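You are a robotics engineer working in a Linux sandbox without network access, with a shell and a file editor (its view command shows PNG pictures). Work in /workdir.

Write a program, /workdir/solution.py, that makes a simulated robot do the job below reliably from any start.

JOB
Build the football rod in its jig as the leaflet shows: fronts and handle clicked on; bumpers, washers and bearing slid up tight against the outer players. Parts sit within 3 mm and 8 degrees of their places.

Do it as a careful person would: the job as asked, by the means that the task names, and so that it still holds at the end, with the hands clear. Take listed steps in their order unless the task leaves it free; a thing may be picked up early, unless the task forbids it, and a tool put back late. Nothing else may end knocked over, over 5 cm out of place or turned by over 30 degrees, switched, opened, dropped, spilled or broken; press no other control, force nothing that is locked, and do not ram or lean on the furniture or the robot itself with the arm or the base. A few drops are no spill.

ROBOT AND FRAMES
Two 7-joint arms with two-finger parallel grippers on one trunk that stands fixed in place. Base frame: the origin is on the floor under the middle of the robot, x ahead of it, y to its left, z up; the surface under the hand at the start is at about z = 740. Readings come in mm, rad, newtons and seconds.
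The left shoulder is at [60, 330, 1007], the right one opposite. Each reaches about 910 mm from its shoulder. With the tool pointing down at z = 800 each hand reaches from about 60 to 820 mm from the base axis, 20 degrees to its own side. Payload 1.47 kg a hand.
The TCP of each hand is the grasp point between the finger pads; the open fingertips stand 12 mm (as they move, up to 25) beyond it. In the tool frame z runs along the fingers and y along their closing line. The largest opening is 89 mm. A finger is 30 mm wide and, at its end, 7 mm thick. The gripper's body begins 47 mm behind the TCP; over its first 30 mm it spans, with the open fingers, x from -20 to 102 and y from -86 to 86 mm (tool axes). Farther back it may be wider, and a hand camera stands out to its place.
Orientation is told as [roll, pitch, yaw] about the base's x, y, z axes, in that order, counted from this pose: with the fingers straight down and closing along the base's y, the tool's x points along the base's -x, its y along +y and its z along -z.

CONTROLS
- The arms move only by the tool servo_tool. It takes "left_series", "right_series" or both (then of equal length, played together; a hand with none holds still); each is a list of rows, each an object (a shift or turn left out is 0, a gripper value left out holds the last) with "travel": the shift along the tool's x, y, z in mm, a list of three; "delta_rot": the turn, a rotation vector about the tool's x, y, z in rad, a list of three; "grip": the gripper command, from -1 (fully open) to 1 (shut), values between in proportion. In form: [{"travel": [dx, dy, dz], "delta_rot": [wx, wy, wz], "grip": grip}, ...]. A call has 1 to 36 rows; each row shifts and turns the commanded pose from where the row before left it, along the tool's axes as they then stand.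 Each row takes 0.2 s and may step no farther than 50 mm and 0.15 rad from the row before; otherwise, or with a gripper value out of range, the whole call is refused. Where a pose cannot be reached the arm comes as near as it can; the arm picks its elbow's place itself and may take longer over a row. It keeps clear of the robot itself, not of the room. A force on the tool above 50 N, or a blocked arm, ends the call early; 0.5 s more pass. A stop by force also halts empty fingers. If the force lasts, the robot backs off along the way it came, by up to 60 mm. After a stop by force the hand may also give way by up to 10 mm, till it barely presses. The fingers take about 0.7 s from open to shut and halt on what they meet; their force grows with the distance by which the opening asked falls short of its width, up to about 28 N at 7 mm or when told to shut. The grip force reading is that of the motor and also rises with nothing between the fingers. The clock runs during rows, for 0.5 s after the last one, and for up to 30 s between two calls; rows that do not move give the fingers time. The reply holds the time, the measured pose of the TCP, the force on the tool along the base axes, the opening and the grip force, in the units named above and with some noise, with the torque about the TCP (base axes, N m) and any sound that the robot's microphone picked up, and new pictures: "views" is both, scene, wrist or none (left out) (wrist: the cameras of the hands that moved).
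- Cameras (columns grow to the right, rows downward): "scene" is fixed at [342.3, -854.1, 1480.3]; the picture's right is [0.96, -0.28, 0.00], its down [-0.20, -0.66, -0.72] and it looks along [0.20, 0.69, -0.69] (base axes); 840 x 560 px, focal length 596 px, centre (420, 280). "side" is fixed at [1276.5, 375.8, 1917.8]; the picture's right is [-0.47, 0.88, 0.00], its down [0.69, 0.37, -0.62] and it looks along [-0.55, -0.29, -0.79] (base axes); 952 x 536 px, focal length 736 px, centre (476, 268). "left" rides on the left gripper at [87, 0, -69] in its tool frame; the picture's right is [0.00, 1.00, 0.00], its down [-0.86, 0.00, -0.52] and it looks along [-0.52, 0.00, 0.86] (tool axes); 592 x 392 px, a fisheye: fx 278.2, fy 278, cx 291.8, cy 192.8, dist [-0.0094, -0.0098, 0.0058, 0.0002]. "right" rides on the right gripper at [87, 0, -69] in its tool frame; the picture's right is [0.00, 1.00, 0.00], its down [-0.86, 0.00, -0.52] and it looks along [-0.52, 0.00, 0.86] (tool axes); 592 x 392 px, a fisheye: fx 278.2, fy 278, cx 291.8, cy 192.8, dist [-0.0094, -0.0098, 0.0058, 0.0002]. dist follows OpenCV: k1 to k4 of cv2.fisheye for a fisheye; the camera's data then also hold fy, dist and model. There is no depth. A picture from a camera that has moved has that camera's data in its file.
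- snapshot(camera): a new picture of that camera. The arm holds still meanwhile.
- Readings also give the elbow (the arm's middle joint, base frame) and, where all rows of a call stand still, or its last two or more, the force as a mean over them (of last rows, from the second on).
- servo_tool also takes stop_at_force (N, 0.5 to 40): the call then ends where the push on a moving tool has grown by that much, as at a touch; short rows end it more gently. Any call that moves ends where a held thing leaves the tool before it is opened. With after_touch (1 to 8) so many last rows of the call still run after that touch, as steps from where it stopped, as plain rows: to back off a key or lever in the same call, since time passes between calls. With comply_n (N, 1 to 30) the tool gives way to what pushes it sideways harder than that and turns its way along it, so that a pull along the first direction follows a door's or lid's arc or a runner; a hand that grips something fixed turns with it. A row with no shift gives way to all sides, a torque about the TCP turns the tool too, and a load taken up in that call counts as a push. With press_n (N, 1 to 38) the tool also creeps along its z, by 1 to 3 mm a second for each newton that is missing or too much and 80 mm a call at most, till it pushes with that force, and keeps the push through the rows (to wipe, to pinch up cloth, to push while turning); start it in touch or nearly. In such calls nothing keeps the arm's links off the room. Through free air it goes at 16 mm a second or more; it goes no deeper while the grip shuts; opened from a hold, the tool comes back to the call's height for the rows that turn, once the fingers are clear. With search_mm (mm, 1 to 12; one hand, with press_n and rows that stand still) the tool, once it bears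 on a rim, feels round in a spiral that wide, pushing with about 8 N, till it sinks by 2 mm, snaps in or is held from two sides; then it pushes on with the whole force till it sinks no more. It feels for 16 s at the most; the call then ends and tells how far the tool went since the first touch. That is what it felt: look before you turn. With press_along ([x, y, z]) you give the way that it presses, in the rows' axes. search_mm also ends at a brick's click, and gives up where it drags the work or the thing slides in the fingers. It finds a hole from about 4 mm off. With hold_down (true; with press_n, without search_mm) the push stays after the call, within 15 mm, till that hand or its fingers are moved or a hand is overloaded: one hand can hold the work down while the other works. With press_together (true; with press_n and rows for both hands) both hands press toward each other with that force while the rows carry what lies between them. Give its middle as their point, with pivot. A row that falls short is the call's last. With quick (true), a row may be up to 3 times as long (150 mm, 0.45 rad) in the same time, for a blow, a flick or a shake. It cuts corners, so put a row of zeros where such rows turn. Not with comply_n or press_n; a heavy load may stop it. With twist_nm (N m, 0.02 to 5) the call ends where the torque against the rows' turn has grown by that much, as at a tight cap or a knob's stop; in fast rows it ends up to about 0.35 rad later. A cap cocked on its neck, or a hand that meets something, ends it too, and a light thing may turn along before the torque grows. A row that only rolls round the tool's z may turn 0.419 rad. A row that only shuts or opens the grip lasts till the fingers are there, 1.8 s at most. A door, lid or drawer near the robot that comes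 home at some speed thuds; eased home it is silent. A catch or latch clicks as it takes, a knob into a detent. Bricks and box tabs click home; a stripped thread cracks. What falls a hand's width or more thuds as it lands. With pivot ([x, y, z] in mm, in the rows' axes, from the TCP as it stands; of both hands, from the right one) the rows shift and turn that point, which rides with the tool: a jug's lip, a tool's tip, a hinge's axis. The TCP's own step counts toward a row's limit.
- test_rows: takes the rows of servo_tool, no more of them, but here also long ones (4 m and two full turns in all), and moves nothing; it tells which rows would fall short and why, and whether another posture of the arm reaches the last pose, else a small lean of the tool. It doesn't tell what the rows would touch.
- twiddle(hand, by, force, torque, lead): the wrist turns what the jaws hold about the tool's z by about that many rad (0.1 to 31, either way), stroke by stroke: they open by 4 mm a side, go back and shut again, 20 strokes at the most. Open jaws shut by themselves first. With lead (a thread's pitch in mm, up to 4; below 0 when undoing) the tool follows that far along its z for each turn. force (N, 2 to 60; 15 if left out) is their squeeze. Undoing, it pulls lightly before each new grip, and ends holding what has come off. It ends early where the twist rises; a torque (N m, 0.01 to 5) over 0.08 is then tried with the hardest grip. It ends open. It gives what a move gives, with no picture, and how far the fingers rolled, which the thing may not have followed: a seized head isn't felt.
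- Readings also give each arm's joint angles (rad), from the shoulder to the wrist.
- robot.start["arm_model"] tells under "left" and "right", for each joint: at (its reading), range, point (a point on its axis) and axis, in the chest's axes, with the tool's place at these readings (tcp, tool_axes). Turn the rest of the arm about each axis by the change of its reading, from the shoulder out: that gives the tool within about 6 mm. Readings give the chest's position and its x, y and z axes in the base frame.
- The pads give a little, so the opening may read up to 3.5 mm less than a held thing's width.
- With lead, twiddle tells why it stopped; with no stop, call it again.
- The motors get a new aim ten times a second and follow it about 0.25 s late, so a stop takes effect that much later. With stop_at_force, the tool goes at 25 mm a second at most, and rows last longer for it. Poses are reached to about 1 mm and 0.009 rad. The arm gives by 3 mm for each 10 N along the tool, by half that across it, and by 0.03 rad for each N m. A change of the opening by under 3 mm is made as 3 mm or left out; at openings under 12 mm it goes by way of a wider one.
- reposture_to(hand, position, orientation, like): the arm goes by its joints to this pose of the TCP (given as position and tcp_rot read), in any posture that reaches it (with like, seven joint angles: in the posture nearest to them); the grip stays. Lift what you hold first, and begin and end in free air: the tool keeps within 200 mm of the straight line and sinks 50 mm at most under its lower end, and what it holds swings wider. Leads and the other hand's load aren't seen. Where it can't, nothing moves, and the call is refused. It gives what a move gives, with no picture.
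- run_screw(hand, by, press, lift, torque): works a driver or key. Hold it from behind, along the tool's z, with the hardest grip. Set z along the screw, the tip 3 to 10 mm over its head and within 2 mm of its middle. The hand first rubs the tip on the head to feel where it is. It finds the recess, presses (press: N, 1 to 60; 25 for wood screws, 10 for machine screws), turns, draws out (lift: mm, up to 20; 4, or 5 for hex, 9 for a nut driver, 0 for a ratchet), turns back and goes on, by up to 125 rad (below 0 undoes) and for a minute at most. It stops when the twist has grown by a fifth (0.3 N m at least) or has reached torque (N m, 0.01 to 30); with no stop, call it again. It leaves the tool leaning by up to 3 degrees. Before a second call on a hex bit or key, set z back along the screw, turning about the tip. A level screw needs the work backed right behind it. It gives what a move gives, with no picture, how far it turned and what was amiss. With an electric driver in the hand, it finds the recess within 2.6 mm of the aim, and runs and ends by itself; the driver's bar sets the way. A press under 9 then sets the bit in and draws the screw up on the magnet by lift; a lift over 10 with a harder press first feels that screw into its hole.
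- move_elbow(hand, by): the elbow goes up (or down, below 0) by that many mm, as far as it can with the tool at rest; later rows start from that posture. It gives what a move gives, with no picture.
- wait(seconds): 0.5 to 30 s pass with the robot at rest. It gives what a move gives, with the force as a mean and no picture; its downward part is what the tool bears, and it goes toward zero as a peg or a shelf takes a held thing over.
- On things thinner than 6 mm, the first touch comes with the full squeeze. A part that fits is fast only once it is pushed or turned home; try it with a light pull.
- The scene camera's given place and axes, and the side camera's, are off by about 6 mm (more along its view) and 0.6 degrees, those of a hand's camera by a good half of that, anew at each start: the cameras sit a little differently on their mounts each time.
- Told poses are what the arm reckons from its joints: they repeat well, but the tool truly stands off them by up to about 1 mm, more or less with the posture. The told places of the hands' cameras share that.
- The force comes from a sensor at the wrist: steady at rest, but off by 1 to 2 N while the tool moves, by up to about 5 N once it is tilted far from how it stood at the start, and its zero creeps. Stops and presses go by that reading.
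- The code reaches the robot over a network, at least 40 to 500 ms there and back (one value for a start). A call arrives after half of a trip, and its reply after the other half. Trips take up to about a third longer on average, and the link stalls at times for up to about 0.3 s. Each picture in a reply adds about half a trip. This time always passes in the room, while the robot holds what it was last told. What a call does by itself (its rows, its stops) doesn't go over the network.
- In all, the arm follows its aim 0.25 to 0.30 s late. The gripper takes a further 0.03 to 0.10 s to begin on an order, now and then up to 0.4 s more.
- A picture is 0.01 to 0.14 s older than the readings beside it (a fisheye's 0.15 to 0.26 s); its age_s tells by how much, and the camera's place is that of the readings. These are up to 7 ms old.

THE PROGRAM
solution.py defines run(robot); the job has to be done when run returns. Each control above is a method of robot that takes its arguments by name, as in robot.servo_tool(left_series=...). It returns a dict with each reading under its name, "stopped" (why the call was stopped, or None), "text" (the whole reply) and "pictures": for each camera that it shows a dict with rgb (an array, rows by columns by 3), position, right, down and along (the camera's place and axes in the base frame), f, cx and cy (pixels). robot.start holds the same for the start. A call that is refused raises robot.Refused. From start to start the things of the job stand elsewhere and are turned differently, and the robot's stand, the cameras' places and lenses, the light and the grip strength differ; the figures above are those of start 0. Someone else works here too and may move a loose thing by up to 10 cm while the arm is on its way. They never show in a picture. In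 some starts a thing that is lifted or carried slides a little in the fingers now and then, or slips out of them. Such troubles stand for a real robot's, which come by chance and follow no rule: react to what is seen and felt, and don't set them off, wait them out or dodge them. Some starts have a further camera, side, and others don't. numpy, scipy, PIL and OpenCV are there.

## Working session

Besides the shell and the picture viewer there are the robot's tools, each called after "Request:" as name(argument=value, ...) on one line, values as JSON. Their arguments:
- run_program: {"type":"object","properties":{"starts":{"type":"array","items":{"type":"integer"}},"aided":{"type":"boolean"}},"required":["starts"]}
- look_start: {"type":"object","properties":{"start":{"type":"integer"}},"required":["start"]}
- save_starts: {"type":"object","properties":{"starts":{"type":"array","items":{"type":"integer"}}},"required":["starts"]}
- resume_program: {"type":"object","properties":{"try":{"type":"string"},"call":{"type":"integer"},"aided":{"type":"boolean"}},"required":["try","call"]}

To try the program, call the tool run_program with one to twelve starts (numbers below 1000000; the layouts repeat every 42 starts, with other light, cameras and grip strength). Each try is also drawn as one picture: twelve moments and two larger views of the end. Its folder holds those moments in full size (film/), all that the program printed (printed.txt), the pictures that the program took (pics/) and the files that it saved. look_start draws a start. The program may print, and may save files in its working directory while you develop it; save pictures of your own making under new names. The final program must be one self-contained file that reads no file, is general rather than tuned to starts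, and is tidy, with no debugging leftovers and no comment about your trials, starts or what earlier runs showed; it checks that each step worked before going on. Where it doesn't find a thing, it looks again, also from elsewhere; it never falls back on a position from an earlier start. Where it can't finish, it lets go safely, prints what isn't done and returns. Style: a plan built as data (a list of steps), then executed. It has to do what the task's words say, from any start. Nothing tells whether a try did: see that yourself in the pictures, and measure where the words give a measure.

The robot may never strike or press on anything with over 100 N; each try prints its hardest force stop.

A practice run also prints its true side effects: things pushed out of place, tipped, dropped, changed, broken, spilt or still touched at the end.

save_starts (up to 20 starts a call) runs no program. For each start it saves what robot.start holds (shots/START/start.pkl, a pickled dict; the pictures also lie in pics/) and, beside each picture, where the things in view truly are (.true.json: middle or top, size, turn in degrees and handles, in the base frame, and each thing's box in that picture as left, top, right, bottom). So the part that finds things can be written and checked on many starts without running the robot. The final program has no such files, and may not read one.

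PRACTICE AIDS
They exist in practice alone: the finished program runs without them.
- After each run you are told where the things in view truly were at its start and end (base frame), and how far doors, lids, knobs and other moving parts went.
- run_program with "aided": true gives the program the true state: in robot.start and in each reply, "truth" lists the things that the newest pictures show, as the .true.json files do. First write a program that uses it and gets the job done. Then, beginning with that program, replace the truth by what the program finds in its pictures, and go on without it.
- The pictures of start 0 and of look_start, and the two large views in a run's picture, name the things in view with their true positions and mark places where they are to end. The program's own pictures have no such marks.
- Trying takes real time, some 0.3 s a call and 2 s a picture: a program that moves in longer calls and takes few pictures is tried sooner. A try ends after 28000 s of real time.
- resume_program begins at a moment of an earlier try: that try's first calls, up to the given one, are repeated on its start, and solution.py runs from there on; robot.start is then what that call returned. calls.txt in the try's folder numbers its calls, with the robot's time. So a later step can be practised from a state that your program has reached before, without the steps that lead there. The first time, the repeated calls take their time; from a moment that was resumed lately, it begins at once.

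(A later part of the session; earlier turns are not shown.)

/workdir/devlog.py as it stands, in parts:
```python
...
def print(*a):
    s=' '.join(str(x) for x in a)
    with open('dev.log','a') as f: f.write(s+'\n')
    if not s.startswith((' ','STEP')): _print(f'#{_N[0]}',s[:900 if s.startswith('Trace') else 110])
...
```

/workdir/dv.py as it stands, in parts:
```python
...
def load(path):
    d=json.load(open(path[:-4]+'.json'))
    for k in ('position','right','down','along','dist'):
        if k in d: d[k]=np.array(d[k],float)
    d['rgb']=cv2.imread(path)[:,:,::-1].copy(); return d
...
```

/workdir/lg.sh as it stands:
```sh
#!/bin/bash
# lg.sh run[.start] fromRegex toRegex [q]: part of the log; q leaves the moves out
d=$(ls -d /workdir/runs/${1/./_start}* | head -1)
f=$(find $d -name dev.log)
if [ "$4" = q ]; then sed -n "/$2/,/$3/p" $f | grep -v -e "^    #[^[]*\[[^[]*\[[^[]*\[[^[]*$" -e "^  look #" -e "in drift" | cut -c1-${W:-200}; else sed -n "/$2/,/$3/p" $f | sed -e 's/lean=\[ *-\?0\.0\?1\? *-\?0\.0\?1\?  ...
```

```bash
cd /workdir && ls runs/016_start4; cat runs/016_start4/printed.txt | head -60; W=200 ./lg.sh 016.4 "STEP 11" "Not done" | head -120
```

```text
calls.txt
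dev.log
dev.pkl
film
film.png
pics
printed.txt
solution.py
#82 lay the rod over the pins: the rod is not in both hands
#94 lay the rod over the pins: the rod is not in both hands
#105 lay the rod over the pins: a hole of the rod is not where it should be
#114 lay the rod over the pins: a hole of the rod is not where it should be
#124 lay the rod over the pins: the rod is not in both hands
#134 lay the rod over the pins: the rod is not in both hands
#145 lay the rod over the pins: a hole of the rod is not where it should be
#287 click the middle front on: the front did not click
#288 click the middle front on: the left hand did not arrive (out of reach)
#289 click the middle front on: the left hand did not arrive (out of reach)
#290 click the middle front on: the left hand did not arrive (out of reach)
#291 click the middle front on: the left hand did not arrive (out of reach)
#292 click the middle front on: the left hand did not arrive (out of reach)
#293 click the middle front on: the left hand did not arrive (out of reach)
#294 click the middle front on: the left hand did not arrive (out of reach)
#295 click the middle front on: the left hand did not arrive (out of reach)
#296 click the middle front on: the left hand did not arrive (out of reach)
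#297 Not done: click the middle front on; click the left front on; slide the left bumper on; slide the right bumper
STEP 11 click the middle front on after call 199 t=387 cpu=53
  plan_grasp: left front [697. 215.] cost 0.54 tool [-12.   0.  27.] [ 0. -0.  0.] yaw 3.1 open 48.0
  plan_grasp: left front [634. 340.] cost 0.50 tool [-12.   0.  27.] [ 0. -0.  0.] yaw 3.1 open 48.0
    #200 391s r n=13  p=[330.2, -481.0, 999.3] yaw=-1.56 w=50.0 g=0.0 F=[0.1, -0.4, -0.1] 
    #201 394s l n=12  p=[621.0, 343.6, 810.0] yaw=2.83 w=47.9 g=0.0 F=[0.0, -0.1, 0.1] 
  look #202 left by take/fetch w=47.9
  fit front in refit a=0.82/319 d=[-0.8 -1.2  0.1] [ 0.   0.  -0.3] at [633.3 339.2 740.1] truth [633.0, 340.0, 747.0] yaw -108.0 tilt 0 err [ 0.4 -0.8  0.1]
    #203 396s l n=1  p=[620.4, 342.2, 790.2] yaw=2.83 w=47.9 g=0.1 F=[0.1, -0.5, -0.2] 
    #204 397s l n=1  p=[621.8, 343.2, 789.8] yaw=2.83 w=47.9 g=0.0 F=[0.1, -0.2, -0.2] 
    #205 397s l n=1  p=[621.7, 343.3, 789.9] yaw=2.83 w=47.9 g=0.0 F=[0.0, -0.4, -0.2] 
    #206 398s l n=1  p=[621.6, 343.1, 791.0] yaw=2.83 w=47.9 g=0.0 F=[0.0, -0.3, -0.1] 
    #207 400s l n=3 saf p=[621.7, 342.3, 767.0] yaw=2.83 w=47.9 g=0.1 F=[-0.1, -0.1, 0.0] 
    #208 401s l n=1  p=[622.2, 343.1, 767.1] yaw=2.83 w=34.0 g=28.1 F=[-0.1, -0.2, -0.1] 
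    #209 409s l n=36  p=[415.0, 84.6, 783.4] yaw=-3.14 w=34.0 g=28.0 F=[-0.3, -0.2, -0.3] 
    #210 414s l n=23  p=[569.5, -63.3, 836.8] yaw=-3.14 w=34.0 g=27.7 F=[-0.4, -0.1, -0.3] 
  look #211 left by look_at_load/g w=34.0
  look_at_load: best 0.83 first 0.82 n=2 in tool [12.4  0.5 26.7] front at [581.9 -63.8 810.1] x[1. 0. 0.] y[-0.  1.  0.] truth [582.0, -63.0, 817.0] yaw -90.0 tilt 0 err [-0.1 -0.8  0.1]
  fit jig in drift a=0.91/191 d=[-0.9 -0.8  1.1] [-0. -0.  0.] at [581.9 -65.3 740.3] 
    #212 416s l n=1  p=[571.0, -63.3, 831.4] yaw=-3.14 w=34.0 g=27.9 F=[-0.4, -0.2, -0.4] 
    #213 417s l n=1  p=[571.0, -63.3, 831.4] yaw=-3.14 w=34.0 g=28.1 F=[-0.3, -0.2, -0.2] 
    #214 418s l n=1  p=[569.7, -63.4, 831.4] yaw=-3.14 w=34.0 g=27.9 F=[-0.3, -0.3, -0.3] 
    #215 419s l n=1  p=[569.7, -63.4, 831.4] yaw=-3.14 w=34.0 g=28.1 F=[-0.4, -0.1, -0.3] 
    #216 420s l n=5 saf p=[569.7, -65.5, 823.9] yaw=-3.14 w=34.0 g=28.1 F=[-1.7, 1.5, 6.1] 
  lower: high 1.0
    #217 422s l n=1  p=[569.6, -65.5, 823.9] yaw=-3.14 w=42.8 g=0.1 F=[-0.1, -0.2, 0.1] 
    #218 423s l n=2  p=[570.7, -63.7, 830.1] yaw=-3.13 w=42.8 g=0.0 F=[-0.3, -0.3, -0.1] 
  look #219 left by check_half/lay_half w=42.8
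  fit jig in drift a=0.96/239 d=[-0.9 -0.8  1.3] [-0. -0. -0.] at [581.8 -65.3 740.4] 
  fit front in check_half a=0.86/394 d=[ 0.6 -0.4  1.8] [ 0.2 -1.4  0.5] at [582.4 -65.7 798.2] truth [582.0, -65.0, 804.0] yaw -89.0 tilt 1 err [ 0.2 -0.7  1.2]
    #220 424s l n=1  p=[570.8, -64.0, 831.6] yaw=-3.13 w=34.3 g=27.8 F=[-2.1, -1.0, -0.2] 
    #221 425s l n=1  p=[571.3, -63.5, 832.3] yaw=-3.13 w=34.3 g=28.1 F=[-4.6, -2.4, 0.0] 
    #222 426s l n=1  p=[571.8, -63.8, 832.6] yaw=-3.13 w=34.3 g=28.0 F=[-8.1, -1.5, -0.4] 
    #223 427s l n=1  p=[571.6, -63.9, 832.9] yaw=-3.13 lean=[-0.01  0.02] w=34.3 g=28.1 F=[-9.4, -2.9, -0.6] 
    #224 428s l n=1  p=[572.6, -63.7, 833.8] yaw=-3.13 lean=[-0.01  0.02] w=34.0 g=27.6 F=[-11.6, -2.9, -0.2] 
    #225 429s l n=6 saf p=[572.3, -64.0, 833.5] yaw=-3.13 lean=[-0.01  0.02] w=34.0 g=27.5 F=[-2.3, -1.2, -0.1] ['stopped in row 3 (left hand): FORCE']
    #226 430s l n=2  p=[572.3, -64.0, 833.6] yaw=-3.13 lean=[-0.01  0.02] w=34.0 g=27.9 F=[-2.5, -1.2, -0.3] 
    #227 431s l n=2  p=[572.3, -64.0, 833.7] yaw=-3.13 lean=[-0.01  0.02] w=34.0 g=27.8 F=[-2.6, -1.1, -0.2] 
    #228 432s l n=2  p=[572.3, -64.0, 833.6] yaw=-3.13 lean=[-0.01  0.02] w=34.0 g=27.8 F=[-2.5, -1.1, -0.2] 
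    #229 433s l n=2  p=[572.3, -64.0, 833.6] yaw=-3.13 lean=[-0.01  0.02] w=34.0 g=28.1 F=[-2.6, -1.1, -0.2] 
    #230 434s l n=2  p=[572.3, -64.0, 833.6] yaw=-3.13 lean=[-0.01  0.02] w=34.0 g=27.8 F=[-2.7, -1.1, -0.2] 
    #231 435s l n=2  p=[572.3, -64.0, 833.6] yaw=-3.13 lean=[-0.01  0.02] w=34.0 g=28.3 F=[-2.7, -1.1, -0.2] 
    #232 436s l n=2  p=[572.3, -64.0, 833.6] yaw=-3.13 lean=[-0.01  0.02] w=34.0 g=28.4 F=[-2.6, -1.3, -0.1] 
    #233 438s l n=2  p=[572.3, -64.0, 833.6] yaw=-3.13 lean=[-0.01  0.02] w=34.0 g=27.6 F=[-2.5, -1.2, -0.2] 
    #234 439s l n=2  p=[572.3, -64.0, 833.6] yaw=-3.13 lean=[-0.01  0.02] w=34.0 g=28.3 F=[-2.6, -1.2, -0.1] 
    #235 440s l n=2  p=[572.3, -64.0, 833.6] yaw=-3.13 lean=[-0.01  0.02] w=34.0 g=27.5 F=[-2.6, -1.1, -0.2] 
    #236 441s l n=2  p=[572.3, -64.0, 833.6] yaw=-3.13 lean=[-0.01  0.02] w=34.0 g=28.2 F=[-2.6, -1.2, -0.1] 
    #237 442s l n=2  p=[572.3, -64.0, 833.6] yaw=-3.13 lean=[-0.01  0.02] w=34.0 g=27.8 F=[-2.6, -1.1, -0.2] 
    #238 443s l n=2  p=[572.3, -64.0, 833.6] yaw=-3.13 lean=[-0.01  0.02] w=34.0 g=27.9 F=[-2.7, -1.3, -0.1] 
    #239 444s l n=2  p=[572.2, -64.0, 833.6] yaw=-3.13 lean=[-0.01  0.02] w=34.0 g=27.5 F=[-2.6, -1.2, -0.2] 
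    #240 445s l n=2  p=[572.2, -64.0, 833.6] yaw=-3.13 lean=[-0.01  0.02] w=34.0 g=28.3 F=[-2.6, -1.2, -0.2] 
    #241 446s l n=2  p=[572.2, -64.0, 833.6] yaw=-3.13 lean=[-0.01  0.02] w=34.0 g=28.3 F=[-2.6, -1.2, -0.2] 
    #242 447s l n=2  p=[572.2, -64.0, 833.6] yaw=-3.13 lean=[-0.01  0.02] w=34.0 g=28.1 F=[-2.6, -1.2, -0.1] 
    #243 448s l n=2  p=[572.2, -64.0, 833.6] yaw=-3.13 lean=[-0.01  0.02] w=34.0 g=28.2 F=[-2.7, -1.1, -0.1] 
    #244 449s l n=2  p=[572.2, -64.0, 833.6] yaw=-3.13 lean=[-0.01  0.02] w=34.0 g=27.8 F=[-2.7, -1.2, -0.2] 
    #245 450s l n=2  p=[572.2, -64.0, 833.6] yaw=-3.13 lean=[-0.01  0.02] w=34.0 g=27.6 F=[-2.7, -1.1, -0.1] 
    #246 452s l n=2  p=[572.2, -64.0, 833.6] yaw=-3.13 lean=[-0.01  0.02] w=34.0 g=27.9 F=[-2.6, -1.1, -0.2] 
    #247 453s l n=2  p=[572.2, -64.0, 833.6] yaw=-3.13 lean=[-0.01  0.02] w=34.0 g=27.5 F=[-2.7, -1.2, -0.2] 
    #248 454s l n=2  p=[572.2, -64.0, 833.6] yaw=-3.13 lean=[-0.01  0.02] w=34.0 g=28.0 F=[-2.7, -1.1, -0.1] 
    #249 455s l n=2  p=[572.2, -64.0, 833.6] yaw=-3.13 lean=[-0.01  0.02] w=34.0 g=28.0 F=[-2.7, -1.1, -0.2] 
    #250 456s l n=2  p=[572.2, -64.0, 833.6] yaw=-3.13 lean=[-0.01  0.02] w=34.0 g=27.5 F=[-2.7, -1.1, -0.2] 
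    #251 457s l n=2  p=[572.2, -64.0, 833.6] yaw=-3.13 lean=[-0.01  0.02] w=34.0 g=27.3 F=[-2.6, -1.1, -0.1] 
    #252 458s l n=2  p=[572.2, -64.0, 833.6] yaw=-3.13 lean=[-0.01  0.02] w=34.0 g=28.2 F=[-2.7, -1.2, -0.2] 
    #253 459s l n=2  p=[572.2, -64.0, 833.6] yaw=-3.13 lean=[-0.01  0.02] w=34.0 g=27.6 F=[-2.7, -1.3, -0.3] 
    #254 460s l n=2  p=[572.2, -64.0, 833.6] yaw=-3.13 lean=[-0.01  0.02] w=34.0 g=27.5 F=[-2.7, -1.2, -0.2] 
    #255 461s l n=2  p=[572.2, -64.0, 833.6] yaw=-3.13 lean=[-0.01  0.02] w=34.0 g=28.0 F=[-2.7, -1.2, -0.2] 
    #256 462s l n=2  p=[572.2, -64.0, 833.6] yaw=-3.13 lean=[-0.01  0.02] w=34.0 g=28.1 F=[-2.7, -1.2, -0.3] 
    #257 463s l n=2  p=[572.2, -64.1, 833.6] yaw=-3.13 lean=[-0.01  0.02] w=34.0 g=27.8 F=[-2.8, -1.2, -0.2] 
    #258 464s l n=2  p=[572.2, -64.1, 833.6] yaw=-3.13 lean=[-0.01  0.02] w=34.0 g=28.1 F=[-2.6, -1.1, -0.2] 
    #259 465s l n=2  p=[572.2, -64.1, 833.6] yaw=-3.13 lean=[-0.01  0.02] w=34.0 g=27.8 F=[-2.7, -1.2, -0.2] 
    #260 466s l n=2  p=[572.2, -64.1, 833.6] yaw=-3.13 lean=[-0.01  0.02] w=34.0 g=28.5 F=[-2.7, -1.2, -0.2] 
    #261 467s l n=2  p=[572.2, -64.1, 833.6] yaw=-3.13 lean=[-0.01  0.02] w=34.0 g=28.1 F=[-2.8, -1.2, -0.2] 
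    #262 468s l n=2  p=[572.2, -64.1, 833.6] yaw=-3.13 lean=[-0.01  0.02] w=34.0 g=28.1 F=[-2.7, -1.2, -0.1] 
    #263 470s l n=2  p=[572.2, -64.1, 833.6] yaw=-3.13 lean=[-0.01  0.02] w=34.0 g=27.9 F=[-2.7, -1.1, -0.1] 
    #264 471s l n=2  p=[572.2, -64.1, 833.6] yaw=-3.13 lean=[-0.01  0.02] w=34.0 g=28.0 F=[-2.7, -1.2, -0.2] 
    #265 472s l n=2  p=[572.2, -64.1, 833.6] yaw=-3.13 lean=[-0.01  0.02] w=34.0 g=27.6 F=[-2.7, -1.2, -0.2] 
    #266 473s l n=2  p=[572.2, -64.1, 833.6] yaw=-3.13 lean=[-0.01  0.02] w=34.0 g=28.3 F=[-2.7, -1.1, -0.2] 
    #267 474s l n=2  p=[572.2, -64.1, 833.6] yaw=-3.13 lean=[-0.01  0.02] w=34.0 g=28.1 F=[-2.7, -1.1, -0.2] 
    #268 475s l n=2  p=[572.2, -64.1, 833.6] yaw=-3.13 lean=[-0.01  0.02] w=34.0 g=28.0 F=[-2.7, -1.3, -0.1] 
    #269 476s l n=2  p=[572.2, -64.1, 833.6] yaw=-3.13 lean=[-0.01  0.02] w=34.0 g=28.1 F=[-2.7, -1.2, -0.1] 
    #270 477s l n=2  p=[572.2, -64.1, 833.6] yaw=-3.13 lean=[-0.01  0.02] w=34.0 g=27.9 F=[-2.7, -1.3, -0.2] 
    #271 478s l n=2  p=[572.2, -64.1, 833.6] yaw=-3.13 lean=[-0.01  0.02] w=34.0 g=28.2 F=[-2.6, -1.2, -0.1] 
    #272 479s l n=2  p=[572.2, -64.1, 833.6] yaw=-3.13 lean=[-0.01  0.02] w=34.0 g=28.0 F=[-2.8, -1.2, -0.2] 
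    #273 480s l n=2  p=[572.2, -64.1, 833.6] yaw=-3.13 lean=[-0.01  0.02] w=34.0 g=27.7 F=[-2.7, -1.2, -0.2] 
    #274 481s l n=2  p=[572.2, -64.1, 833.7] yaw=-3.13 lean=[-0.01  0.02] w=34.0 g=27.5 F=[-2.8, -1.2, -0.1] 
    #275 482s l n=2  p=[572.2, -64.1, 833.7] yaw=-3.13 lean=[-0.01  0.02] w=34.0 g=27.7 F=[-2.8, -1.3, -0.2] 
    #276 483s l n=2  p=[572.2, -64.1, 833.7] yaw=-3.13 lean=[-0.01  0.02] w=34.0 g=28.2 F=[-2.8, -1.2, -0.2] 
    #277 484s l n=2  p=[572.2, -64.1, 833.7] yaw=-3.13 lean=[-0.01  0.02] w=34.0 g=28.2 F=[-2.7, -1.1, -0.3] 
    #278 486s l n=2  p=[572.2, -64.1, 833.6] yaw=-3.13 lean=[-0.01  0.02] w=34.0 g=27.9 F=[-2.6, -1.2, -0.2] 
    #279 487s l n=2  p=[572.2, -64.1, 833.6] yaw=-3.13 lean=[-0.01  0.02] w=34.0 g=27.9 F=[-2.6, -1.3, -0.3] 
    #280 488s l n=2  p=[572.2, -64.1, 833.6] yaw=-3.13 lean=[-0.01  0.02] w=34.0 g=27.9 F=[-2.7, -1.3, -0.2] 
    #281 489s l n=2  p=[572.2, -64.1, 833.6] yaw=-3.13 lean=[-0.01  0.02] w=34.0 g=27.6 F=[-2.7, -1.3, -0.3] 
    #282 490s l n=2  p=[572.2, -64.1, 833.6] yaw=-3.13 lean=[-0.01  0.02] w=34.0 g=27.5 F=[-2.8, -1.3, -0.2] 
    #283 491s l n=2  p=[572.2, -64.1, 833.6] yaw=-3.13 lean=[-0.01  0.02] w=34.0 g=27.9 F=[-2.7, -1.2, -0.2] 
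    #284 492s l n=2  p=[572.2, -64.1, 833.6] yaw=-3.13 lean=[-0.01  0.02] w=34.0 g=27.9 F=[-2.7, -1.2, -0.2] 
    #285 493s l n=2  p=[572.2, -64.1, 833.6] yaw=-3.13 lean=[-0.01  0.02] w=34.0 g=27.8 F=[-2.7, -1.2, -0.3] 
    #286 494s l n=1  p=[573.1, -63.7, 833.8] yaw=-3.13 lean=[-0.01  0.02] w=50.0 g=0.1 F=[-0.2, -0.2, -0.3] 
  look #287 left by check_half/click_front w=50.0
  fit jig in drift a=0.93/228 d=[-1.1 -0.7  1.1] [-0. -0. -0.] at [581.6 -65.2 740.3] 
  fit front in check_half a=0.85/379 d=[0.9 0.1 2. ] [ 0.2 -1.3 -0.3] at [582.5 -65.1 798.3] truth [583.0, -65.0, 804.0] yaw -90.0 tilt 1 err [-0.6 -0.1  1.3]
click the middle front on: the front did not click
  plan_grasp: right front [583. -65.] cost 0.51 tool [-12.   0.  27.] [ 0. -0.  0.] yaw 3.1 open 48.0
    #288 496s l n=15  p=[573.1, -63.7, 833.7] yaw=-3.13 lean=[-0.01  0.02] w=50.0 g=0.1 F=[-0.2, -0.2, -0.2] 
click the middle front on: the left hand did not arrive (out of reach)
  plan_grasp: left front [583. -65.] cost 0.54 tool [-12.   0.  27.] [ 0. -0.  0.] yaw 3.1 open 48.0
    #289 497s l n=2  p=[573.1, -63.7, 833.7] yaw=-3.13 lean=[-0.01  0.02] w=46.9 g=0.2 F=[-0.1, -0.2, -0.2] 
click the middle front on: the left hand did not arrive (out of reach)
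  plan_grasp: right front [583. -65.] cost 0.81 tool [-26.   0.  27.] [ 0. -0.  0.] yaw 3.1 open 40.0
    #290 498s l n=15  p=[573.1, -63.7, 833.7] yaw=-3.13 lean=[-0.01  0.02] w=46.9 g=0.1 F=[-0.1, -0.1, -0.2] 
click the middle front on: the left hand did not arrive (out of reach)
  plan_grasp: left front [583. -65.] cost 0.84 tool [-26.   0.  27.] [ 0. -0.  0.] yaw 3.1 open 40.0
    #291 500s l n=2  p=[573.1, -63.7, 833.7] yaw=-3.13 lean=[-0.01  0.02] w=40.1 g=0.0 F=[-0.2, -0.1, -0.2] 
click the middle front on: the left hand did not arrive (out of reach)
  plan_grasp: right front [583. -65.] cost 0.91 tool [-12.   0.  27.] [ 0. -0.  0.] yaw 3.1 open 48.0
    #292 501s l n=15  p=[573.1, -63.7, 833.7] yaw=-3.13 lean=[-0.01  0.02] w=40.1 g=0.1 F=[-0.2, -0.2, -0.1] 
click the middle front on: the left hand did not arrive (out of reach)
  plan_grasp: right front [583. -65.] cost 0.91 tool [-12.   0.  27.] [ 0. -0.  0.] yaw 0.0 open 48.0
    #293 502s l n=15  p=[573.1, -63.7, 833.7] yaw=-3.13 lean=[-0.01  0.02] w=40.1 g=0.1 F=[-0.2, -0.2, -0.2] 
click the middle front on: the left hand did not arrive (out of reach)
  plan_grasp: left front [583. -65.] cost 0.94 tool [-12.   0.  27.] [ 0. -0.  0.] yaw 3.1 open 48.0
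    #294 503s l n=2  p=[573.1, -63.7, 833.7] yaw=-3.13 lean=[-0.01  0.02] w=47.9 g=0.1 F=[-0.1, -0.1, -0.2] 
```

View /workdir/start0/pics/000_scene.png

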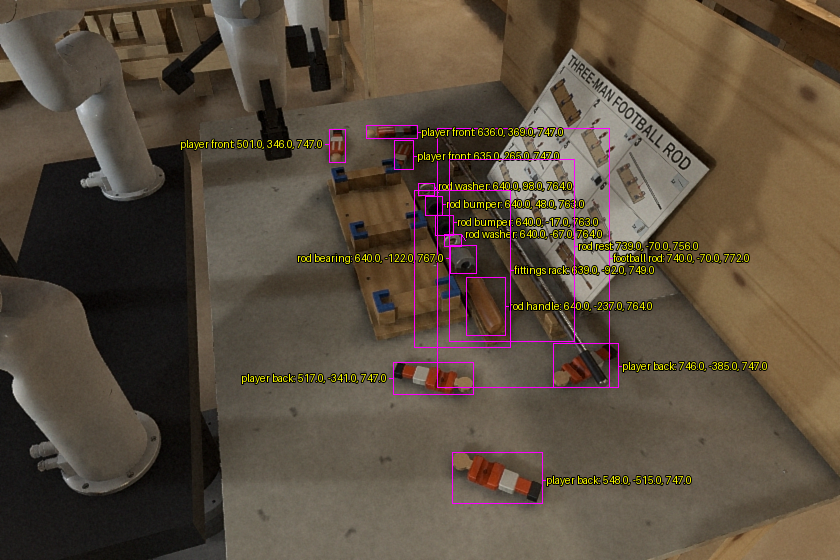

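```bash
cd /workdir && sed -n 215,222p runs/016_start4/calls.txt | cut -c1-600; python -c "
import pickle,numpy as np
s=pickle.load(open('shots/4/start.pkl','rb'))
import pprint
pprint.pprint(s['arm_model'])
print(s['text'][:1500])
print(s.keys())
"
```

```text
215 418.8 s servo_tool
216 420.4 s servo_tool
217 421.9 s servo_tool
218 422.8 s servo_tool
219 423.1 s snapshot
220 424.2 s servo_tool
221 425.1 s servo_tool
222 425.9 s servo_tool
{'left': {'at': [0.47473,
                 -0.08447,
                 0.0459,
                 2.03593,
                 0.00384,
                 1.19084,
                 -2.62306],
          'axis': [[0.0, 0.0, -1.0],
                   [0.4571, 0.8894, 0.0],
                   [0.0751, -0.0386, -0.9964],
                   [0.4973, 0.8676, 0.0039],
                   [-0.8062, 0.4604, 0.3715],
                   [0.496, 0.8683, 0.0003],
                   [0.0005, -0.0006, 1.0]],
          'point': [[60.0, 330.0, 0.0],
                    [60.0, 330.0, 0.0],
                    [38.0, 341.3, 292.0],
                    [83.4, 315.3, 296.4],
                    [384.3, 143.0, 241.1],
                    [384.3, 143.0, 241.1],
                    [450.3, 105.4, 144.0]],
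          'range': [[-3.05433, 3.05433],
                    [-2.02458, 2.05949],
                    [-3.05433, 3.05433],
                    [-0.05236, 3.15905],
                    [-3.05433, 3.05433],
                    [-1.65806, 3.10669],
                    [-3.05433, 3.05433]],
          'slides': [False, False, False, False, False, False, False],
          'tcp': [450.2, 105.5, -5.8],
          'tool_axes': [[-1.0, 0.0005, 0.0005],
                        [0.0005, 1.0, 0.0006],
                        [-0.0005, 0.0006, -1.0]]},
 'right': {'at': [1.39138,
                  -0.56112,
                  -0.79011,
                  2.05338,
                  -0.38991,
                  1.51041,
                  -2.43159],
           'axis': [[0.0, 0.0, 1.0],
                    [-0.9839, 0.1785, 0.0],
                    [-0.095, -0.5235, 0.8467],
                    [-0.5851, 0.7175, 0.378],
                    [0.7575, 0.65, -0.0611],
                    [-0.6512, 0.7589, -0.0014],
                    [0.0004, -0.0016, -1.0]],
           'point': [[60.0, -330.0, 0.0],
                     [60.0, -330.0, 0.0],
                     [32.2, -483.4, 248.1],
                     [74.5, -459.3, 267.7],
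                     [356.3, -256.1, 318.4],
                     [356.3, -256.1, 318.4],
                     [414.1, -206.7, 221.3]],
           'range': [[-3.05433, 3.05433],
                     [-2.02458, 2.05949],
                     [-3.05433, 3.05433],
                     [-0.05236, 3.15905],
                     [-3.05433, 3.05433],
                     [-1.65806, 3.10669],
                     [-3.05433, 3.05433]],
           'slides': [False, False, False, False, False, False, False],
           'tcp': [414.1, -207.0, 71.5],
           'tool_axes': [[-1.0, 0.0007, -0.0004],
                         [0.0007, 1.0, -0.0016],
                         [0.0004, -0.0016, -1.0]]}}
time_s: 0.0
left_position: [450.2, 105.7, 1001.3]
left_tcp_rot: [0.0, 0.0, 0.0]
left_wrist_force: [0.0, 0.0, 0.0]
left_moment: [0.0, 0.0, 0.0]
left_width: 88.7
left_grip_force: 0.1
left_joint angles: [0.475, -0.084, 0.045, 2.035, 0.003, 1.19, -2.623]
left_elbow: [82.9, 315.0, 1302.9]
right_position: [414.1, -206.9, 1078.5]
right_tcp_rot: [-0.002, 0.0, 0.0]
right_wrist_force: [0.0, 0.0, 0.0]
right_moment: [0.0, 0.0, 0.0]
right_width: 88.7
right_grip_force: 0.1
right_joint angles: [1.391, -0.56, -0.791, 2.053, -0.389, 1.51, -2.431]
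right_elbow: [75.0, -459.1, 1275.2]
chest position: [-0.1, -0.1, 1007.0]
chest axes: [[1.0, 0.0004, 0.0], [-0.0004, 1.0, 0.0], [0.0, 0.0, 1.0]]
dict_keys(['stopped', 'text', 'time_s', 'left_position', 'left_tcp_rot', 'left_wrist_force', 'left_moment', 'left_width', 'left_grip_force', 'left_joint angles', 'left_elbow', 'right_position', 'right_tcp_rot', 'right_wrist_force', 'right_moment', 'right_width', 'right_grip_force', 'right_joint angles', 'right_elbow', 'chest position', 'chest axes', 'pictures', 'arm_model'])
```

```bash
cd /workdir && W=200 ./lg.sh 016.7 "STEP 10" "STEP 13" | head -100; cat runs/016_start7/printed.txt
```

```text
STEP 10 click the right front on after call 113 t=206 cpu=28
  plan_grasp: left front [522. 328.] cost 1.06 tool [-12.   0.  29.] [ 0.   -0.25  0.  ] yaw 3.1 open 48.0
  plan_grasp: left front [707. 312.] cost 1.13 tool [-12.   0.  29.] [ 0.   -0.25  0.  ] yaw 3.1 open 48.0
  plan_grasp: left front [735. 457.] cost 1.12 tool [-12.   0.  29.] [ 0.   -0.25  0.  ] yaw 3.1 open 48.0
    #114 210s r n=9  p=[329.5, -481.0, 999.1] yaw=-1.57 w=30.0 g=0.0 F=[0.3, -0.2, -0.2] 
    #115 213s l n=16  p=[542.5, 334.9, 812.3] yaw=0.32 lean=[-0.08  0.24] w=48.0 g=0.1 F=[-0.2, 0.1, 0.6] 
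  look #116 left by take/fetch w=48.0
  fit front in refit a=0.90/311 d=[0.9 0.4 0.1] [ 0.   0.  -0.1] at [522.9 328.3 740.1] truth [523.0, 327.0, 747.0] yaw 108.0 tilt 0 err [-0.1  1.3  0.1]
    #117 215s l n=1  p=[538.4, 333.5, 792.7] yaw=0.32 lean=[-0.08  0.24] w=48.0 g=0.0 F=[-0.2, 0.1, 0.3] 
    #118 215s l n=1  p=[539.5, 334.1, 792.5] yaw=0.32 lean=[-0.08  0.24] w=48.0 g=0.0 F=[-0.2, 0.1, 0.4] 
    #119 217s l n=4 saf p=[533.1, 331.8, 768.9] yaw=0.32 lean=[-0.08  0.24] w=48.0 g=0.1 F=[-0.3, 0.3, 0.4] 
    #120 218s l n=1  p=[533.9, 331.9, 769.2] yaw=0.32 lean=[-0.08  0.24] w=34.0 g=27.8 F=[-0.2, 0.3, 0.6] 
    #121 226s l n=36  p=[430.7, -75.8, 788.5] yaw=0.32 lean=[-0.08  0.24] w=34.0 g=28.0 F=[0.0, 0.3, 0.2] 
    #122 233s l n=36  p=[475.7, -119.3, 791.2] yaw=-3.13 lean=[ 0.   -0.24] w=34.0 g=28.1 F=[-0.2, 0.0, 0.2] 
    #123 234s l n=11  p=[477.0, -119.0, 791.0] yaw=-3.13 lean=[ 0.   -0.24] w=34.0 g=28.1 F=[-0.3, 0.2, 0.2] 
click the right front on: the front could not be carried on (out of reach)
    #124 240s l n=29  p=[410.2, -59.1, 793.8] yaw=-1.68 lean=[ 0.23 -0.02] w=34.0 g=28.0 F=[-0.1, 0.3, 0.2] 
    #125 242s l n=25 saf p=[410.2, -57.6, 770.3] yaw=-1.68 lean=[ 0.23 -0.02] w=34.0 g=27.6 F=[-0.2, 0.1, 0.2] ['stopped in row 7 (left hand): FORCE']
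    #126 243s l n=1  p=[410.1, -57.7, 770.3] yaw=-1.68 lean=[ 0.23 -0.02] w=46.4 g=0.0 F=[-0.1, 0.1, 0.3] 
    #127 244s l n=3  p=[410.0, -63.6, 807.3] yaw=-1.68 lean=[ 0.22 -0.02] w=46.4 g=0.0 F=[-0.2, 0.2, 0.3] 
  plan_grasp: right front [411. -53.] cost 0.44 tool [-12.   0.  27.] [ 0. -0.  0.] yaw 3.1 open 48.0
  plan_grasp: left front [707. 312.] cost 1.13 tool [-12.   0.  29.] [ 0.   -0.25  0.  ] yaw 3.1 open 48.0
  plan_grasp: left front [735. 457.] cost 1.12 tool [-12.   0.  29.] [ 0.   -0.25  0.  ] yaw 3.1 open 48.0
    #128 250s l n=27  p=[331.1, 480.5, 999.3] yaw=1.57 w=46.4 g=0.0 F=[-0.2, 0.2, 0.2] 
    #129 253s r n=11  p=[409.6, -63.0, 849.2] yaw=-1.68 lean=[-0.03  0.01] w=48.0 g=0.2 F=[0.1, -0.3, -0.4] 
  look #130 right by take/fetch w=48.0
  fit front in refit a=0.13/314 d=[-0.5 -3.1  0. ] [-0.   0.   1.9] at [410.5 -56.  777.9] truth [411.0, -46.0, 747.0] yaw -7.0 tilt 0 err [-0.5 -9.8 37.9]
    #131 257s r n=13  p=[411.6, -53.4, 914.6] yaw=3.14 w=60.0 g=0.0 F=[-0.1, -0.1, -0.5] 
  look #132 right by look_at/search w=60.0
  scan in search [(0.91, 412.0, -45.0), (0.44, 412.0, -17.0), (0.24, 427.0, -90.0)] 1.8s
    #133 260s r n=3  p=[382.7, -45.6, 829.9] yaw=-3.14 w=60.0 g=0.0 F=[0.3, -0.3, -0.3] 
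  look #134 right by look_at/examine w=60.0
    #135 264s r n=15  p=[412.6, -17.1, 830.8] yaw=1.57 w=60.0 g=0.0 F=[0.3, -0.1, -0.2] 
  look #136 right by look_at/examine w=60.0
  examine: front at [411.4 -46.4 740. ] x[0.11 0.99 0.  ] y[-0.99  0.11  0.  ] truth [411.0, -46.0, 747.0] yaw -7.0 tilt 0 err [ 0.4 -0.4 -0. ] (11s)
click the right front on: the front is not where it was
  plan_grasp: right front [411. -46.] cost 0.45 tool [-12.   0.  27.] [ 0. -0.  0.] yaw 3.1 open 48.0
  plan_grasp: left front [707. 312.] cost 1.13 tool [-12.   0.  29.] [ 0.   -0.25  0.  ] yaw 3.1 open 48.0
  plan_grasp: left front [735. 457.] cost 1.12 tool [-12.   0.  29.] [ 0.   -0.25  0.  ] yaw 3.1 open 48.0
    #137 282s r n=27  p=[409.6, -58.2, 811.2] yaw=-1.68 w=48.0 g=0.1 F=[0.0, -0.2, -0.5] 
  look #138 right by take/fetch w=48.0
  fit front in refit a=0.92/318 d=[ 0.1  0.1 -0. ] [ 0.   0.  -0.2] at [411.5 -46.3 740. ] truth [411.0, -46.0, 747.0] yaw -7.0 tilt 0 err [ 0.5 -0.3 -0. ]
    #139 283s r n=1  p=[409.9, -58.7, 790.2] yaw=-1.68 w=48.0 g=0.1 F=[0.0, -0.2, -0.2] 
    #140 284s r n=3 saf p=[409.9, -58.3, 765.9] yaw=-1.68 w=48.0 g=0.0 F=[0.0, -0.4, -0.5] 
    #141 286s r n=1  p=[409.8, -58.4, 766.1] yaw=-1.68 w=34.0 g=27.9 F=[0.1, -0.3, -0.2] 
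    #142 294s r n=36  p=[568.6, -201.1, 839.2] yaw=-3.13 w=34.0 g=28.0 F=[-0.1, -0.2, -0.6] 
  look #143 right by look_at_load/g w=34.0
  look_at_load: best 0.74 first 0.74 n=2 in tool [10.8 -0.  26. ] front at [ 579.4 -201.1  813.2] x[1.   0.   0.01] y[-0.  1.  0.] truth [580.0, -200.0, 820.0] yaw -90.0 tilt 0 err [-0.6 -1.1  0.2]
  fit jig in drift a=0.99/146 d=[-0.2 -0.6  0. ] [-0. -0. -0.] at [580.7 -15.9 740. ] 
    #144 295s r n=1  p=[570.1, -201.8, 830.3] yaw=-3.13 w=34.0 g=27.8 F=[-0.1, -0.6, -0.5] 
    #145 296s r n=1  p=[570.9, -200.9, 830.7] yaw=-3.13 w=34.0 g=27.7 F=[-0.1, -0.3, -0.6] 
    #146 298s r n=5 saf p=[571.4, -200.9, 823.2] yaw=-3.14 w=34.0 g=27.7 F=[-1.8, -1.3, 6.0] 
  lower: high 1.2
    #147 299s r n=1  p=[571.2, -201.0, 823.3] yaw=-3.14 w=42.8 g=0.0 F=[0.1, -0.3, -0.3] 
    #148 300s r n=2  p=[570.6, -201.2, 854.2] yaw=-3.14 w=42.8 g=0.1 F=[0.0, -0.5, -0.5] 
  look #149 right by check_half/lay_half w=42.8
  fit jig in drift a=1.00/173 d=[ 0.  -0.5 -0.2] [-0. -0. -0.] at [580.9 -15.9 739.8] 
  fit front in check_half a=0.83/347 d=[ 0.8 -0.2  1.3] [-0.1 -1.3 -0. ] at [ 582.2 -201.1  797.1] truth [583.0, -200.0, 804.0] yaw -90.0 tilt 1 err [-0.9 -1.   0.1]
    #150 302s r n=1  p=[591.2, -200.4, 855.4] yaw=-3.14 w=0.0 g=22.9 F=[0.0, -0.3, -0.4] 
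    #151 303s r n=1  p=[591.4, -200.4, 842.2] yaw=-3.14 w=0.0 g=22.7 F=[0.1, -0.9, -0.6] 
    #152 304s r n=6 saf p=[591.8, -199.9, 835.6] yaw=-3.14 w=0.0 g=22.9 F=[-0.1, -0.5, 0.5] ['stopped in row 6 (right hand): FORCE']
    #153 306s r n=2  p=[591.7, -200.2, 835.5] yaw=-3.14 w=0.0 g=22.6 F=[-0.8, -0.1, 4.3] 
    #154 306s r n=2  p=[591.9, -200.0, 835.4] yaw=-3.14 w=0.0 g=22.1 F=[-2.2, -0.5, 9.1] 
    #155 308s r n=2  p=[592.1, -200.0, 835.3] yaw=-3.14 w=0.0 g=22.1 F=[-3.3, -0.6, 13.5] 
    #156 308s r n=2  p=[591.4, -200.2, 834.3] yaw=-3.14 w=0.0 g=22.3 F=[-3.5, -0.5, 16.5] ['heard: snap']
    #157 310s r n=4  p=[590.3, -200.3, 834.4] yaw=-3.14 w=0.0 g=22.5 F=[2.3, 0.7, 4.5] 
    #158 311s r n=2  p=[589.4, -200.9, 834.4] yaw=-3.14 w=0.0 g=22.4 F=[1.7, -0.2, 2.1] 
    #159 312s r n=2  p=[590.1, -200.9, 834.8] yaw=-3.14 lean=[0.   0.02] w=0.0 g=22.8 F=[-0.9, -0.5, 1.0] 
    #160 313s r n=1  p=[591.7, -199.8, 835.7] yaw=-3.14 w=0.0 g=22.6 F=[-0.1, -0.3, -0.5] 
    #161 314s r n=1  p=[591.4, -199.6, 870.9] yaw=-3.14 w=49.6 g=0.1 F=[0.1, -0.3, -0.7] 
  look #162 right by check_half/click_front w=49.6
  fit jig in drift a=1.00/170 d=[-0.1 -0.6 -0.3] [-0. -0. -0.] at [580.8 -15.9 739.7] 
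  fit front in check_half a=0.85/279 d=[ 0.2 -0.4  0.1] [-0.2 -0.4  0. ] at [ 581.5 -201.4  795.8] truth [582.0, -200.0, 803.0] yaw -90.0 tilt 0 err [-0.5 -1.4 -0.2]
STEP 11 click the middle front on after call 162 t=314 cpu=43
  plan_grasp: left front [707. 312.] cost 0.54 tool [-12.   0.  27.] [ 0. -0.  0.] yaw 3.1 open 48.0
  plan_grasp: left front [735. 457.] cost 0.56 tool [-12.   0.  27.] [ 0. -0.  0.] yaw 3.1 open 48.0
    #163 318s r n=13  p=[328.5, -479.6, 1000.0] yaw=-1.57 w=49.6 g=0.1 F=[0.2, 0.0, -0.5] 
    #164 321s l n=12  p=[711.6, 323.3, 810.1] yaw=1.22 w=49.2 g=0.0 F=[-0.3, 0.3, 0.4] 
  look #165 left by take/fetch w=49.2
  fit front in refit a=0.87/318 d=[-0.   0.1  0.2] [ 0.  -0.  -0.5] at [706.7 311.9 740.2] truth [707.0, 311.0, 747.0] yaw 159.0 tilt 0 err [-0.3  0.9  0.2]
    #166 322s l n=1  p=[711.5, 323.5, 790.9] yaw=1.21 w=49.2 g=0.0 F=[-0.3, 0.4, 0.3] 
    #167 323s l n=1  p=[711.2, 323.2, 790.7] yaw=1.21 w=49.2 g=0.1 F=[-0.4, 0.5, 0.3] 
    #168 325s l n=3 saf p=[711.3, 322.8, 766.2] yaw=1.21 w=49.2 g=0.0 F=[-0.2, 0.3, 0.6] 
    #169 326s l n=1  p=[711.2, 322.7, 766.3] yaw=1.21 w=34.0 g=28.0 F=[-0.3, 0.5, 0.4] 
    #170 335s l n=36  p=[449.8, 105.9, 785.1] yaw=1.21 w=34.0 g=27.3 F=[-0.3, 0.5, 0.3] 
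    #171 342s l n=34  p=[568.9, -15.2, 838.8] yaw=-3.14 w=34.0 g=27.5 F=[-0.2, 0.6, 0.1] 
  look #172 left by look_at_load/g w=34.0
  look_at_load: best 0.76 first 0.76 n=2 in tool [12.7  0.3 25.9] front at [581.9 -15.5 813. ] x[1.   0.   0.01] y[-0.  1. -0.] truth [582.0, -15.0, 820.0] yaw -90.0 tilt 1 err [-0.2 -0.5 -0. ]
  fit jig in drift a=0.93/211 d=[1.3 0.6 0.8] [-0.  0. -0.] at [582.2 -14.8 740.8] 
    #173 344s l n=1  p=[569.6, -14.2, 830.4] yaw=-3.14 w=34.0 g=27.8 F=[-0.1, 0.3, -0.1] 
    #174 345s l n=5 saf p=[569.7, -14.7, 823.1] yaw=-3.13 w=34.0 g=27.6 F=[-2.2, 2.2, 7.1] 
  lower: high 0.5
    #175 347s l n=1  p=[569.6, -14.8, 823.2] yaw=-3.13 w=42.8 g=0.0 F=[-0.4, 0.4, 0.3] 
    #176 348s l n=2  p=[569.0, -14.3, 854.7] yaw=-3.13 w=42.8 g=0.0 F=[-0.1, 0.4, 0.3] 
  look #177 left by check_half/lay_half w=42.8
  fit jig in drift a=0.98/253 d=[1.3 0.6 0.7] [-0.   0.  -0.1] at [582.2 -14.8 740.6] 
  fit front in check_half a=0.91/347 d=[ 0.9 -0.1  1.7] [-0.1 -1.4  0.3] at [583.1 -14.9 798.4] truth [582.0, -15.0, 804.0] yaw -90.0 tilt 1 err [0.9 0.1 1.4]
    #178 349s l n=1  p=[590.6, -15.2, 855.4] yaw=-3.14 w=0.0 g=22.1 F=[-0.2, 0.2, 0.3] 
    #179 350s l n=1  p=[591.1, -14.8, 842.3] yaw=-3.14 w=0.0 g=22.6 F=[-0.3, 0.6, 0.6] 
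    #180 352s l n=6 saf p=[591.1, -14.7, 835.7] yaw=-3.14 w=0.0 g=22.6 F=[-0.3, 0.5, 0.9] ['stopped in row 6 (left hand): FORCE']
#77 lay the right back in its nest: the back slipped out of the fingers
#123 click the right front on: the front could not be carried on (out of reach)
#136 click the right front on: the front is not where it was
#206 click the left front on: the front slipped out of the fingers
#252 slide the left bumper on: the bumper slipped out of the fingers
#545 click the handle on: the handle slipped out of the fingers
#592 The football rod is built.
```

```bash
cd /workdir && cat > solution.py <<'E'
import numpy as np
def run(robot):
    s=robot.start
    print(s['text'])
    r=robot.test_rows(left_series=[{"travel":[0,0,-40]}]*2);print(r['text'])
    r=robot.test_rows(left_series=[{"travel":[40,0,0]}]);print(r['text'])
    r=robot.test_rows(left_series=[{"travel":[0,40,0]}]);print(r['text'])
    r=robot.servo_tool(left_series=[{"travel":[0,0,-20]}]*2,views='scene');print(r['text'])
    r=robot.move_elbow(hand='left',by=60);print(r['text'])
    r=robot.servo_tool(left_series=[{"travel":[0,0,-20]}]*2,views='scene');print(r['text'])
E
```

```text
(no output)
```

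Request:
resume_program(try="016_start4", call=219, aided=true)

```text
start 4: the program ran to its end; ended at 426 s after 6 calls; force stops 0; side effects: none; picture: runs/017_start4/film.png
truly, at the start (base frame, mm): player back middle [380.0, -258.0, 747.0], turned -99.0 degrees; player back middle [367.0, -478.0, 747.0], turned 101.0 degrees; player back middle [576.0, -336.0, 747.0], turned 75.0 degrees; football rod middle [788.0, -100.0, 772.0], turned 178.0 degrees; rod washer middle [693.0, 73.0, 764.0], turned -175.0 degrees; rod bumper middle [697.0, 23.0, 763.0], turned -175.0 degrees; rod bumper middle [703.0, -41.0, 763.0], turned -175.0 degrees; rod washer middle [707.0, -91.0, 764.0], turned -175.0 degrees; rod bearing middle [712.0, -146.0, 767.0], turned -175.0 degrees; player front middle [509.0, 195.0, 747.0], turned -64.0 degrees; player front middle [697.0, 215.0, 747.0], turned 152.0 degrees; player front middle [633.0, 340.0, 747.0], turned -108.0 degrees; rod handle middle [721.0, -261.0, 764.0], turned -175.0 degrees; fittings rack middle [708.0, -116.0, 749.0], turned -85.0 degrees
truly, at the end (base frame, mm): player back middle [582.0, -65.0, 789.0], turned -90.0 degrees; player back middle [582.0, 120.0, 789.0], turned -90.0 degrees; player back middle [582.0, -250.0, 789.0], turned -90.0 degrees; football rod middle [596.0, -175.0, 796.0], turned 180.0 degrees; rod washer middle [693.0, 73.0, 764.0], turned -175.0 degrees; rod bumper middle [697.0, 23.0, 763.0], turned -175.0 degrees; rod bumper middle [703.0, -41.0, 763.0], turned -175.0 degrees; rod washer middle [707.0, -91.0, 764.0], turned -175.0 degrees; rod bearing middle [712.0, -146.0, 767.0], turned -175.0 degrees; player front middle [582.0, -250.0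, 803.0], turned -90.0 degrees; player front middle [697.0, 215.0, 747.0], turned 152.0 degrees; player front middle [582.0, -65.0, 804.0], turned -89.0 degrees; rod handle middle [721.0, -261.0, 764.0], turned -175.0 degrees; fittings rack middle [708.0, -116.0, 749.0], turned -85.0 degrees; rod rest middle [804.0, -100.0, 756.0], turned -92.0 degrees; football rod leaflet middle [929.0, -105.0, 873.0], turned -90.0 degrees
28]
left_wrist_force: [0.0, -0.1, -0.2]
left_moment: [0.0, 0.01, 0.0]
left_width: 42.8
left_grip_force: 0.1
left_joint angles: [3.056, -1.365, -1.602, 1.288, -1.358, 1.59, 1.216]
left_elbow: [351.0, 301.9, 1064.9]
left hand out of reach, approached as far as the arm can: row 1 (row 1: joint 1 at its end (1 is at the shoulder); short by 6.0 mm and 0.0 rad)
right_position: [329.9, -481.1, 999.6]
right_tcp_rot: [-0.002, 0.005, -1.568]
right_wrist_force: [0.2, -0.8, 0.3]
right_moment: [0.12, 0.03, -0.02]
right_width: 50.0
right_grip_force: 0.0
right_joint angles: [0.756, -1.066, -0.859, 2.403, -0.719, 1.599, -1.353]
right_elbow: [-86.9, -524.1, 1179.1]
left joints allow a turn about the tool's z of: [4.189, -1.745]
chest position: [-0.1, -0.1, 1007.0]
chest axes: [[1.0, 0.0, 0.0], [0.0, 1.0, 0.0], [0.0, 0.0, 1.0]]
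time_s: 425.4
left_position: [571.4, -62.4, 844.0]
left_tcp_rot: [0.009, -0.003, -3.128]
left_wrist_force: [-0.3, -0.1, -0.1]
left_moment: [0.01, -0.03, 0.0]
left_width: 42.8
left_grip_force: 0.1
left_joint angles: [3.056, -1.365, -1.604, 1.288, -1.358, 1.59, 1.216]
left_elbow: [351.0, 301.9, 1064.9]
left hand out of reach, approached as far as the arm can: row 1
right_position: [329.9, -481.1, 999.6]
right_tcp_rot: [-0.002, 0.005, -1.568]
right_wrist_force: [0.3, -0.7, 0.2]
right_moment: [0.11, 0.05, -0.02]
right_width: 50.0
right_grip_force: 0.1
right_joint angles: [0.756, -1.066, -0.859, 2.403, -0.719, 1.599, -1.353]
right_elbow: [-86.9, -524.1, 1179.1]
chest position: [-0.1, -0.1, 1007.0]
chest axes: [[1.0, 0.0, 0.0], [0.0, 1.0, 0.0], [0.0, 0.0, 1.0]]
time_s: 426.4
left_position: [571.7, -61.5, 855.3]
left_tcp_rot: [0.009, -0.003, -3.128]
left_wrist_force: [-0.3, -0.2, -0.2]
left_moment: [0.02, -0.04, -0.01]
left_width: 42.8
left_grip_force: 0.0
left_joint angles: [3.06, -1.349, -1.595, 1.278, -1.346, 1.606, 1.211]
left_elbow: [349.1, 301.0, 1069.9]
left hand out of reach, approached as far as the arm can: row 1 (row 1: joint 1 at its end (1 is at the shoulder); short by 9.0 mm and 0.0 rad)
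right_position: [329.9, -481.1, 999.6]
right_tcp_rot: [-0.002, 0.005, -1.568]
right_wrist_force: [0.3, -0.8, 0.1]
right_moment: [0.13, 0.04, -0.01]
right_width: 50.0
right_grip_force: 0.1
right_joint angles: [0.756, -1.066, -0.859, 2.403, -0.719, 1.599, -1.353]
right_elbow: [-86.9, -524.1, 1179.1]
left joints allow a turn about the tool's z of: [4.189, -1.745]
chest position: [-0.1, -0.1, 1007.0]
chest axes: [[1.0, 0.0, 0.0], [0.0, 1.0, 0.0], [0.0, 0.0, 1.0]]
```

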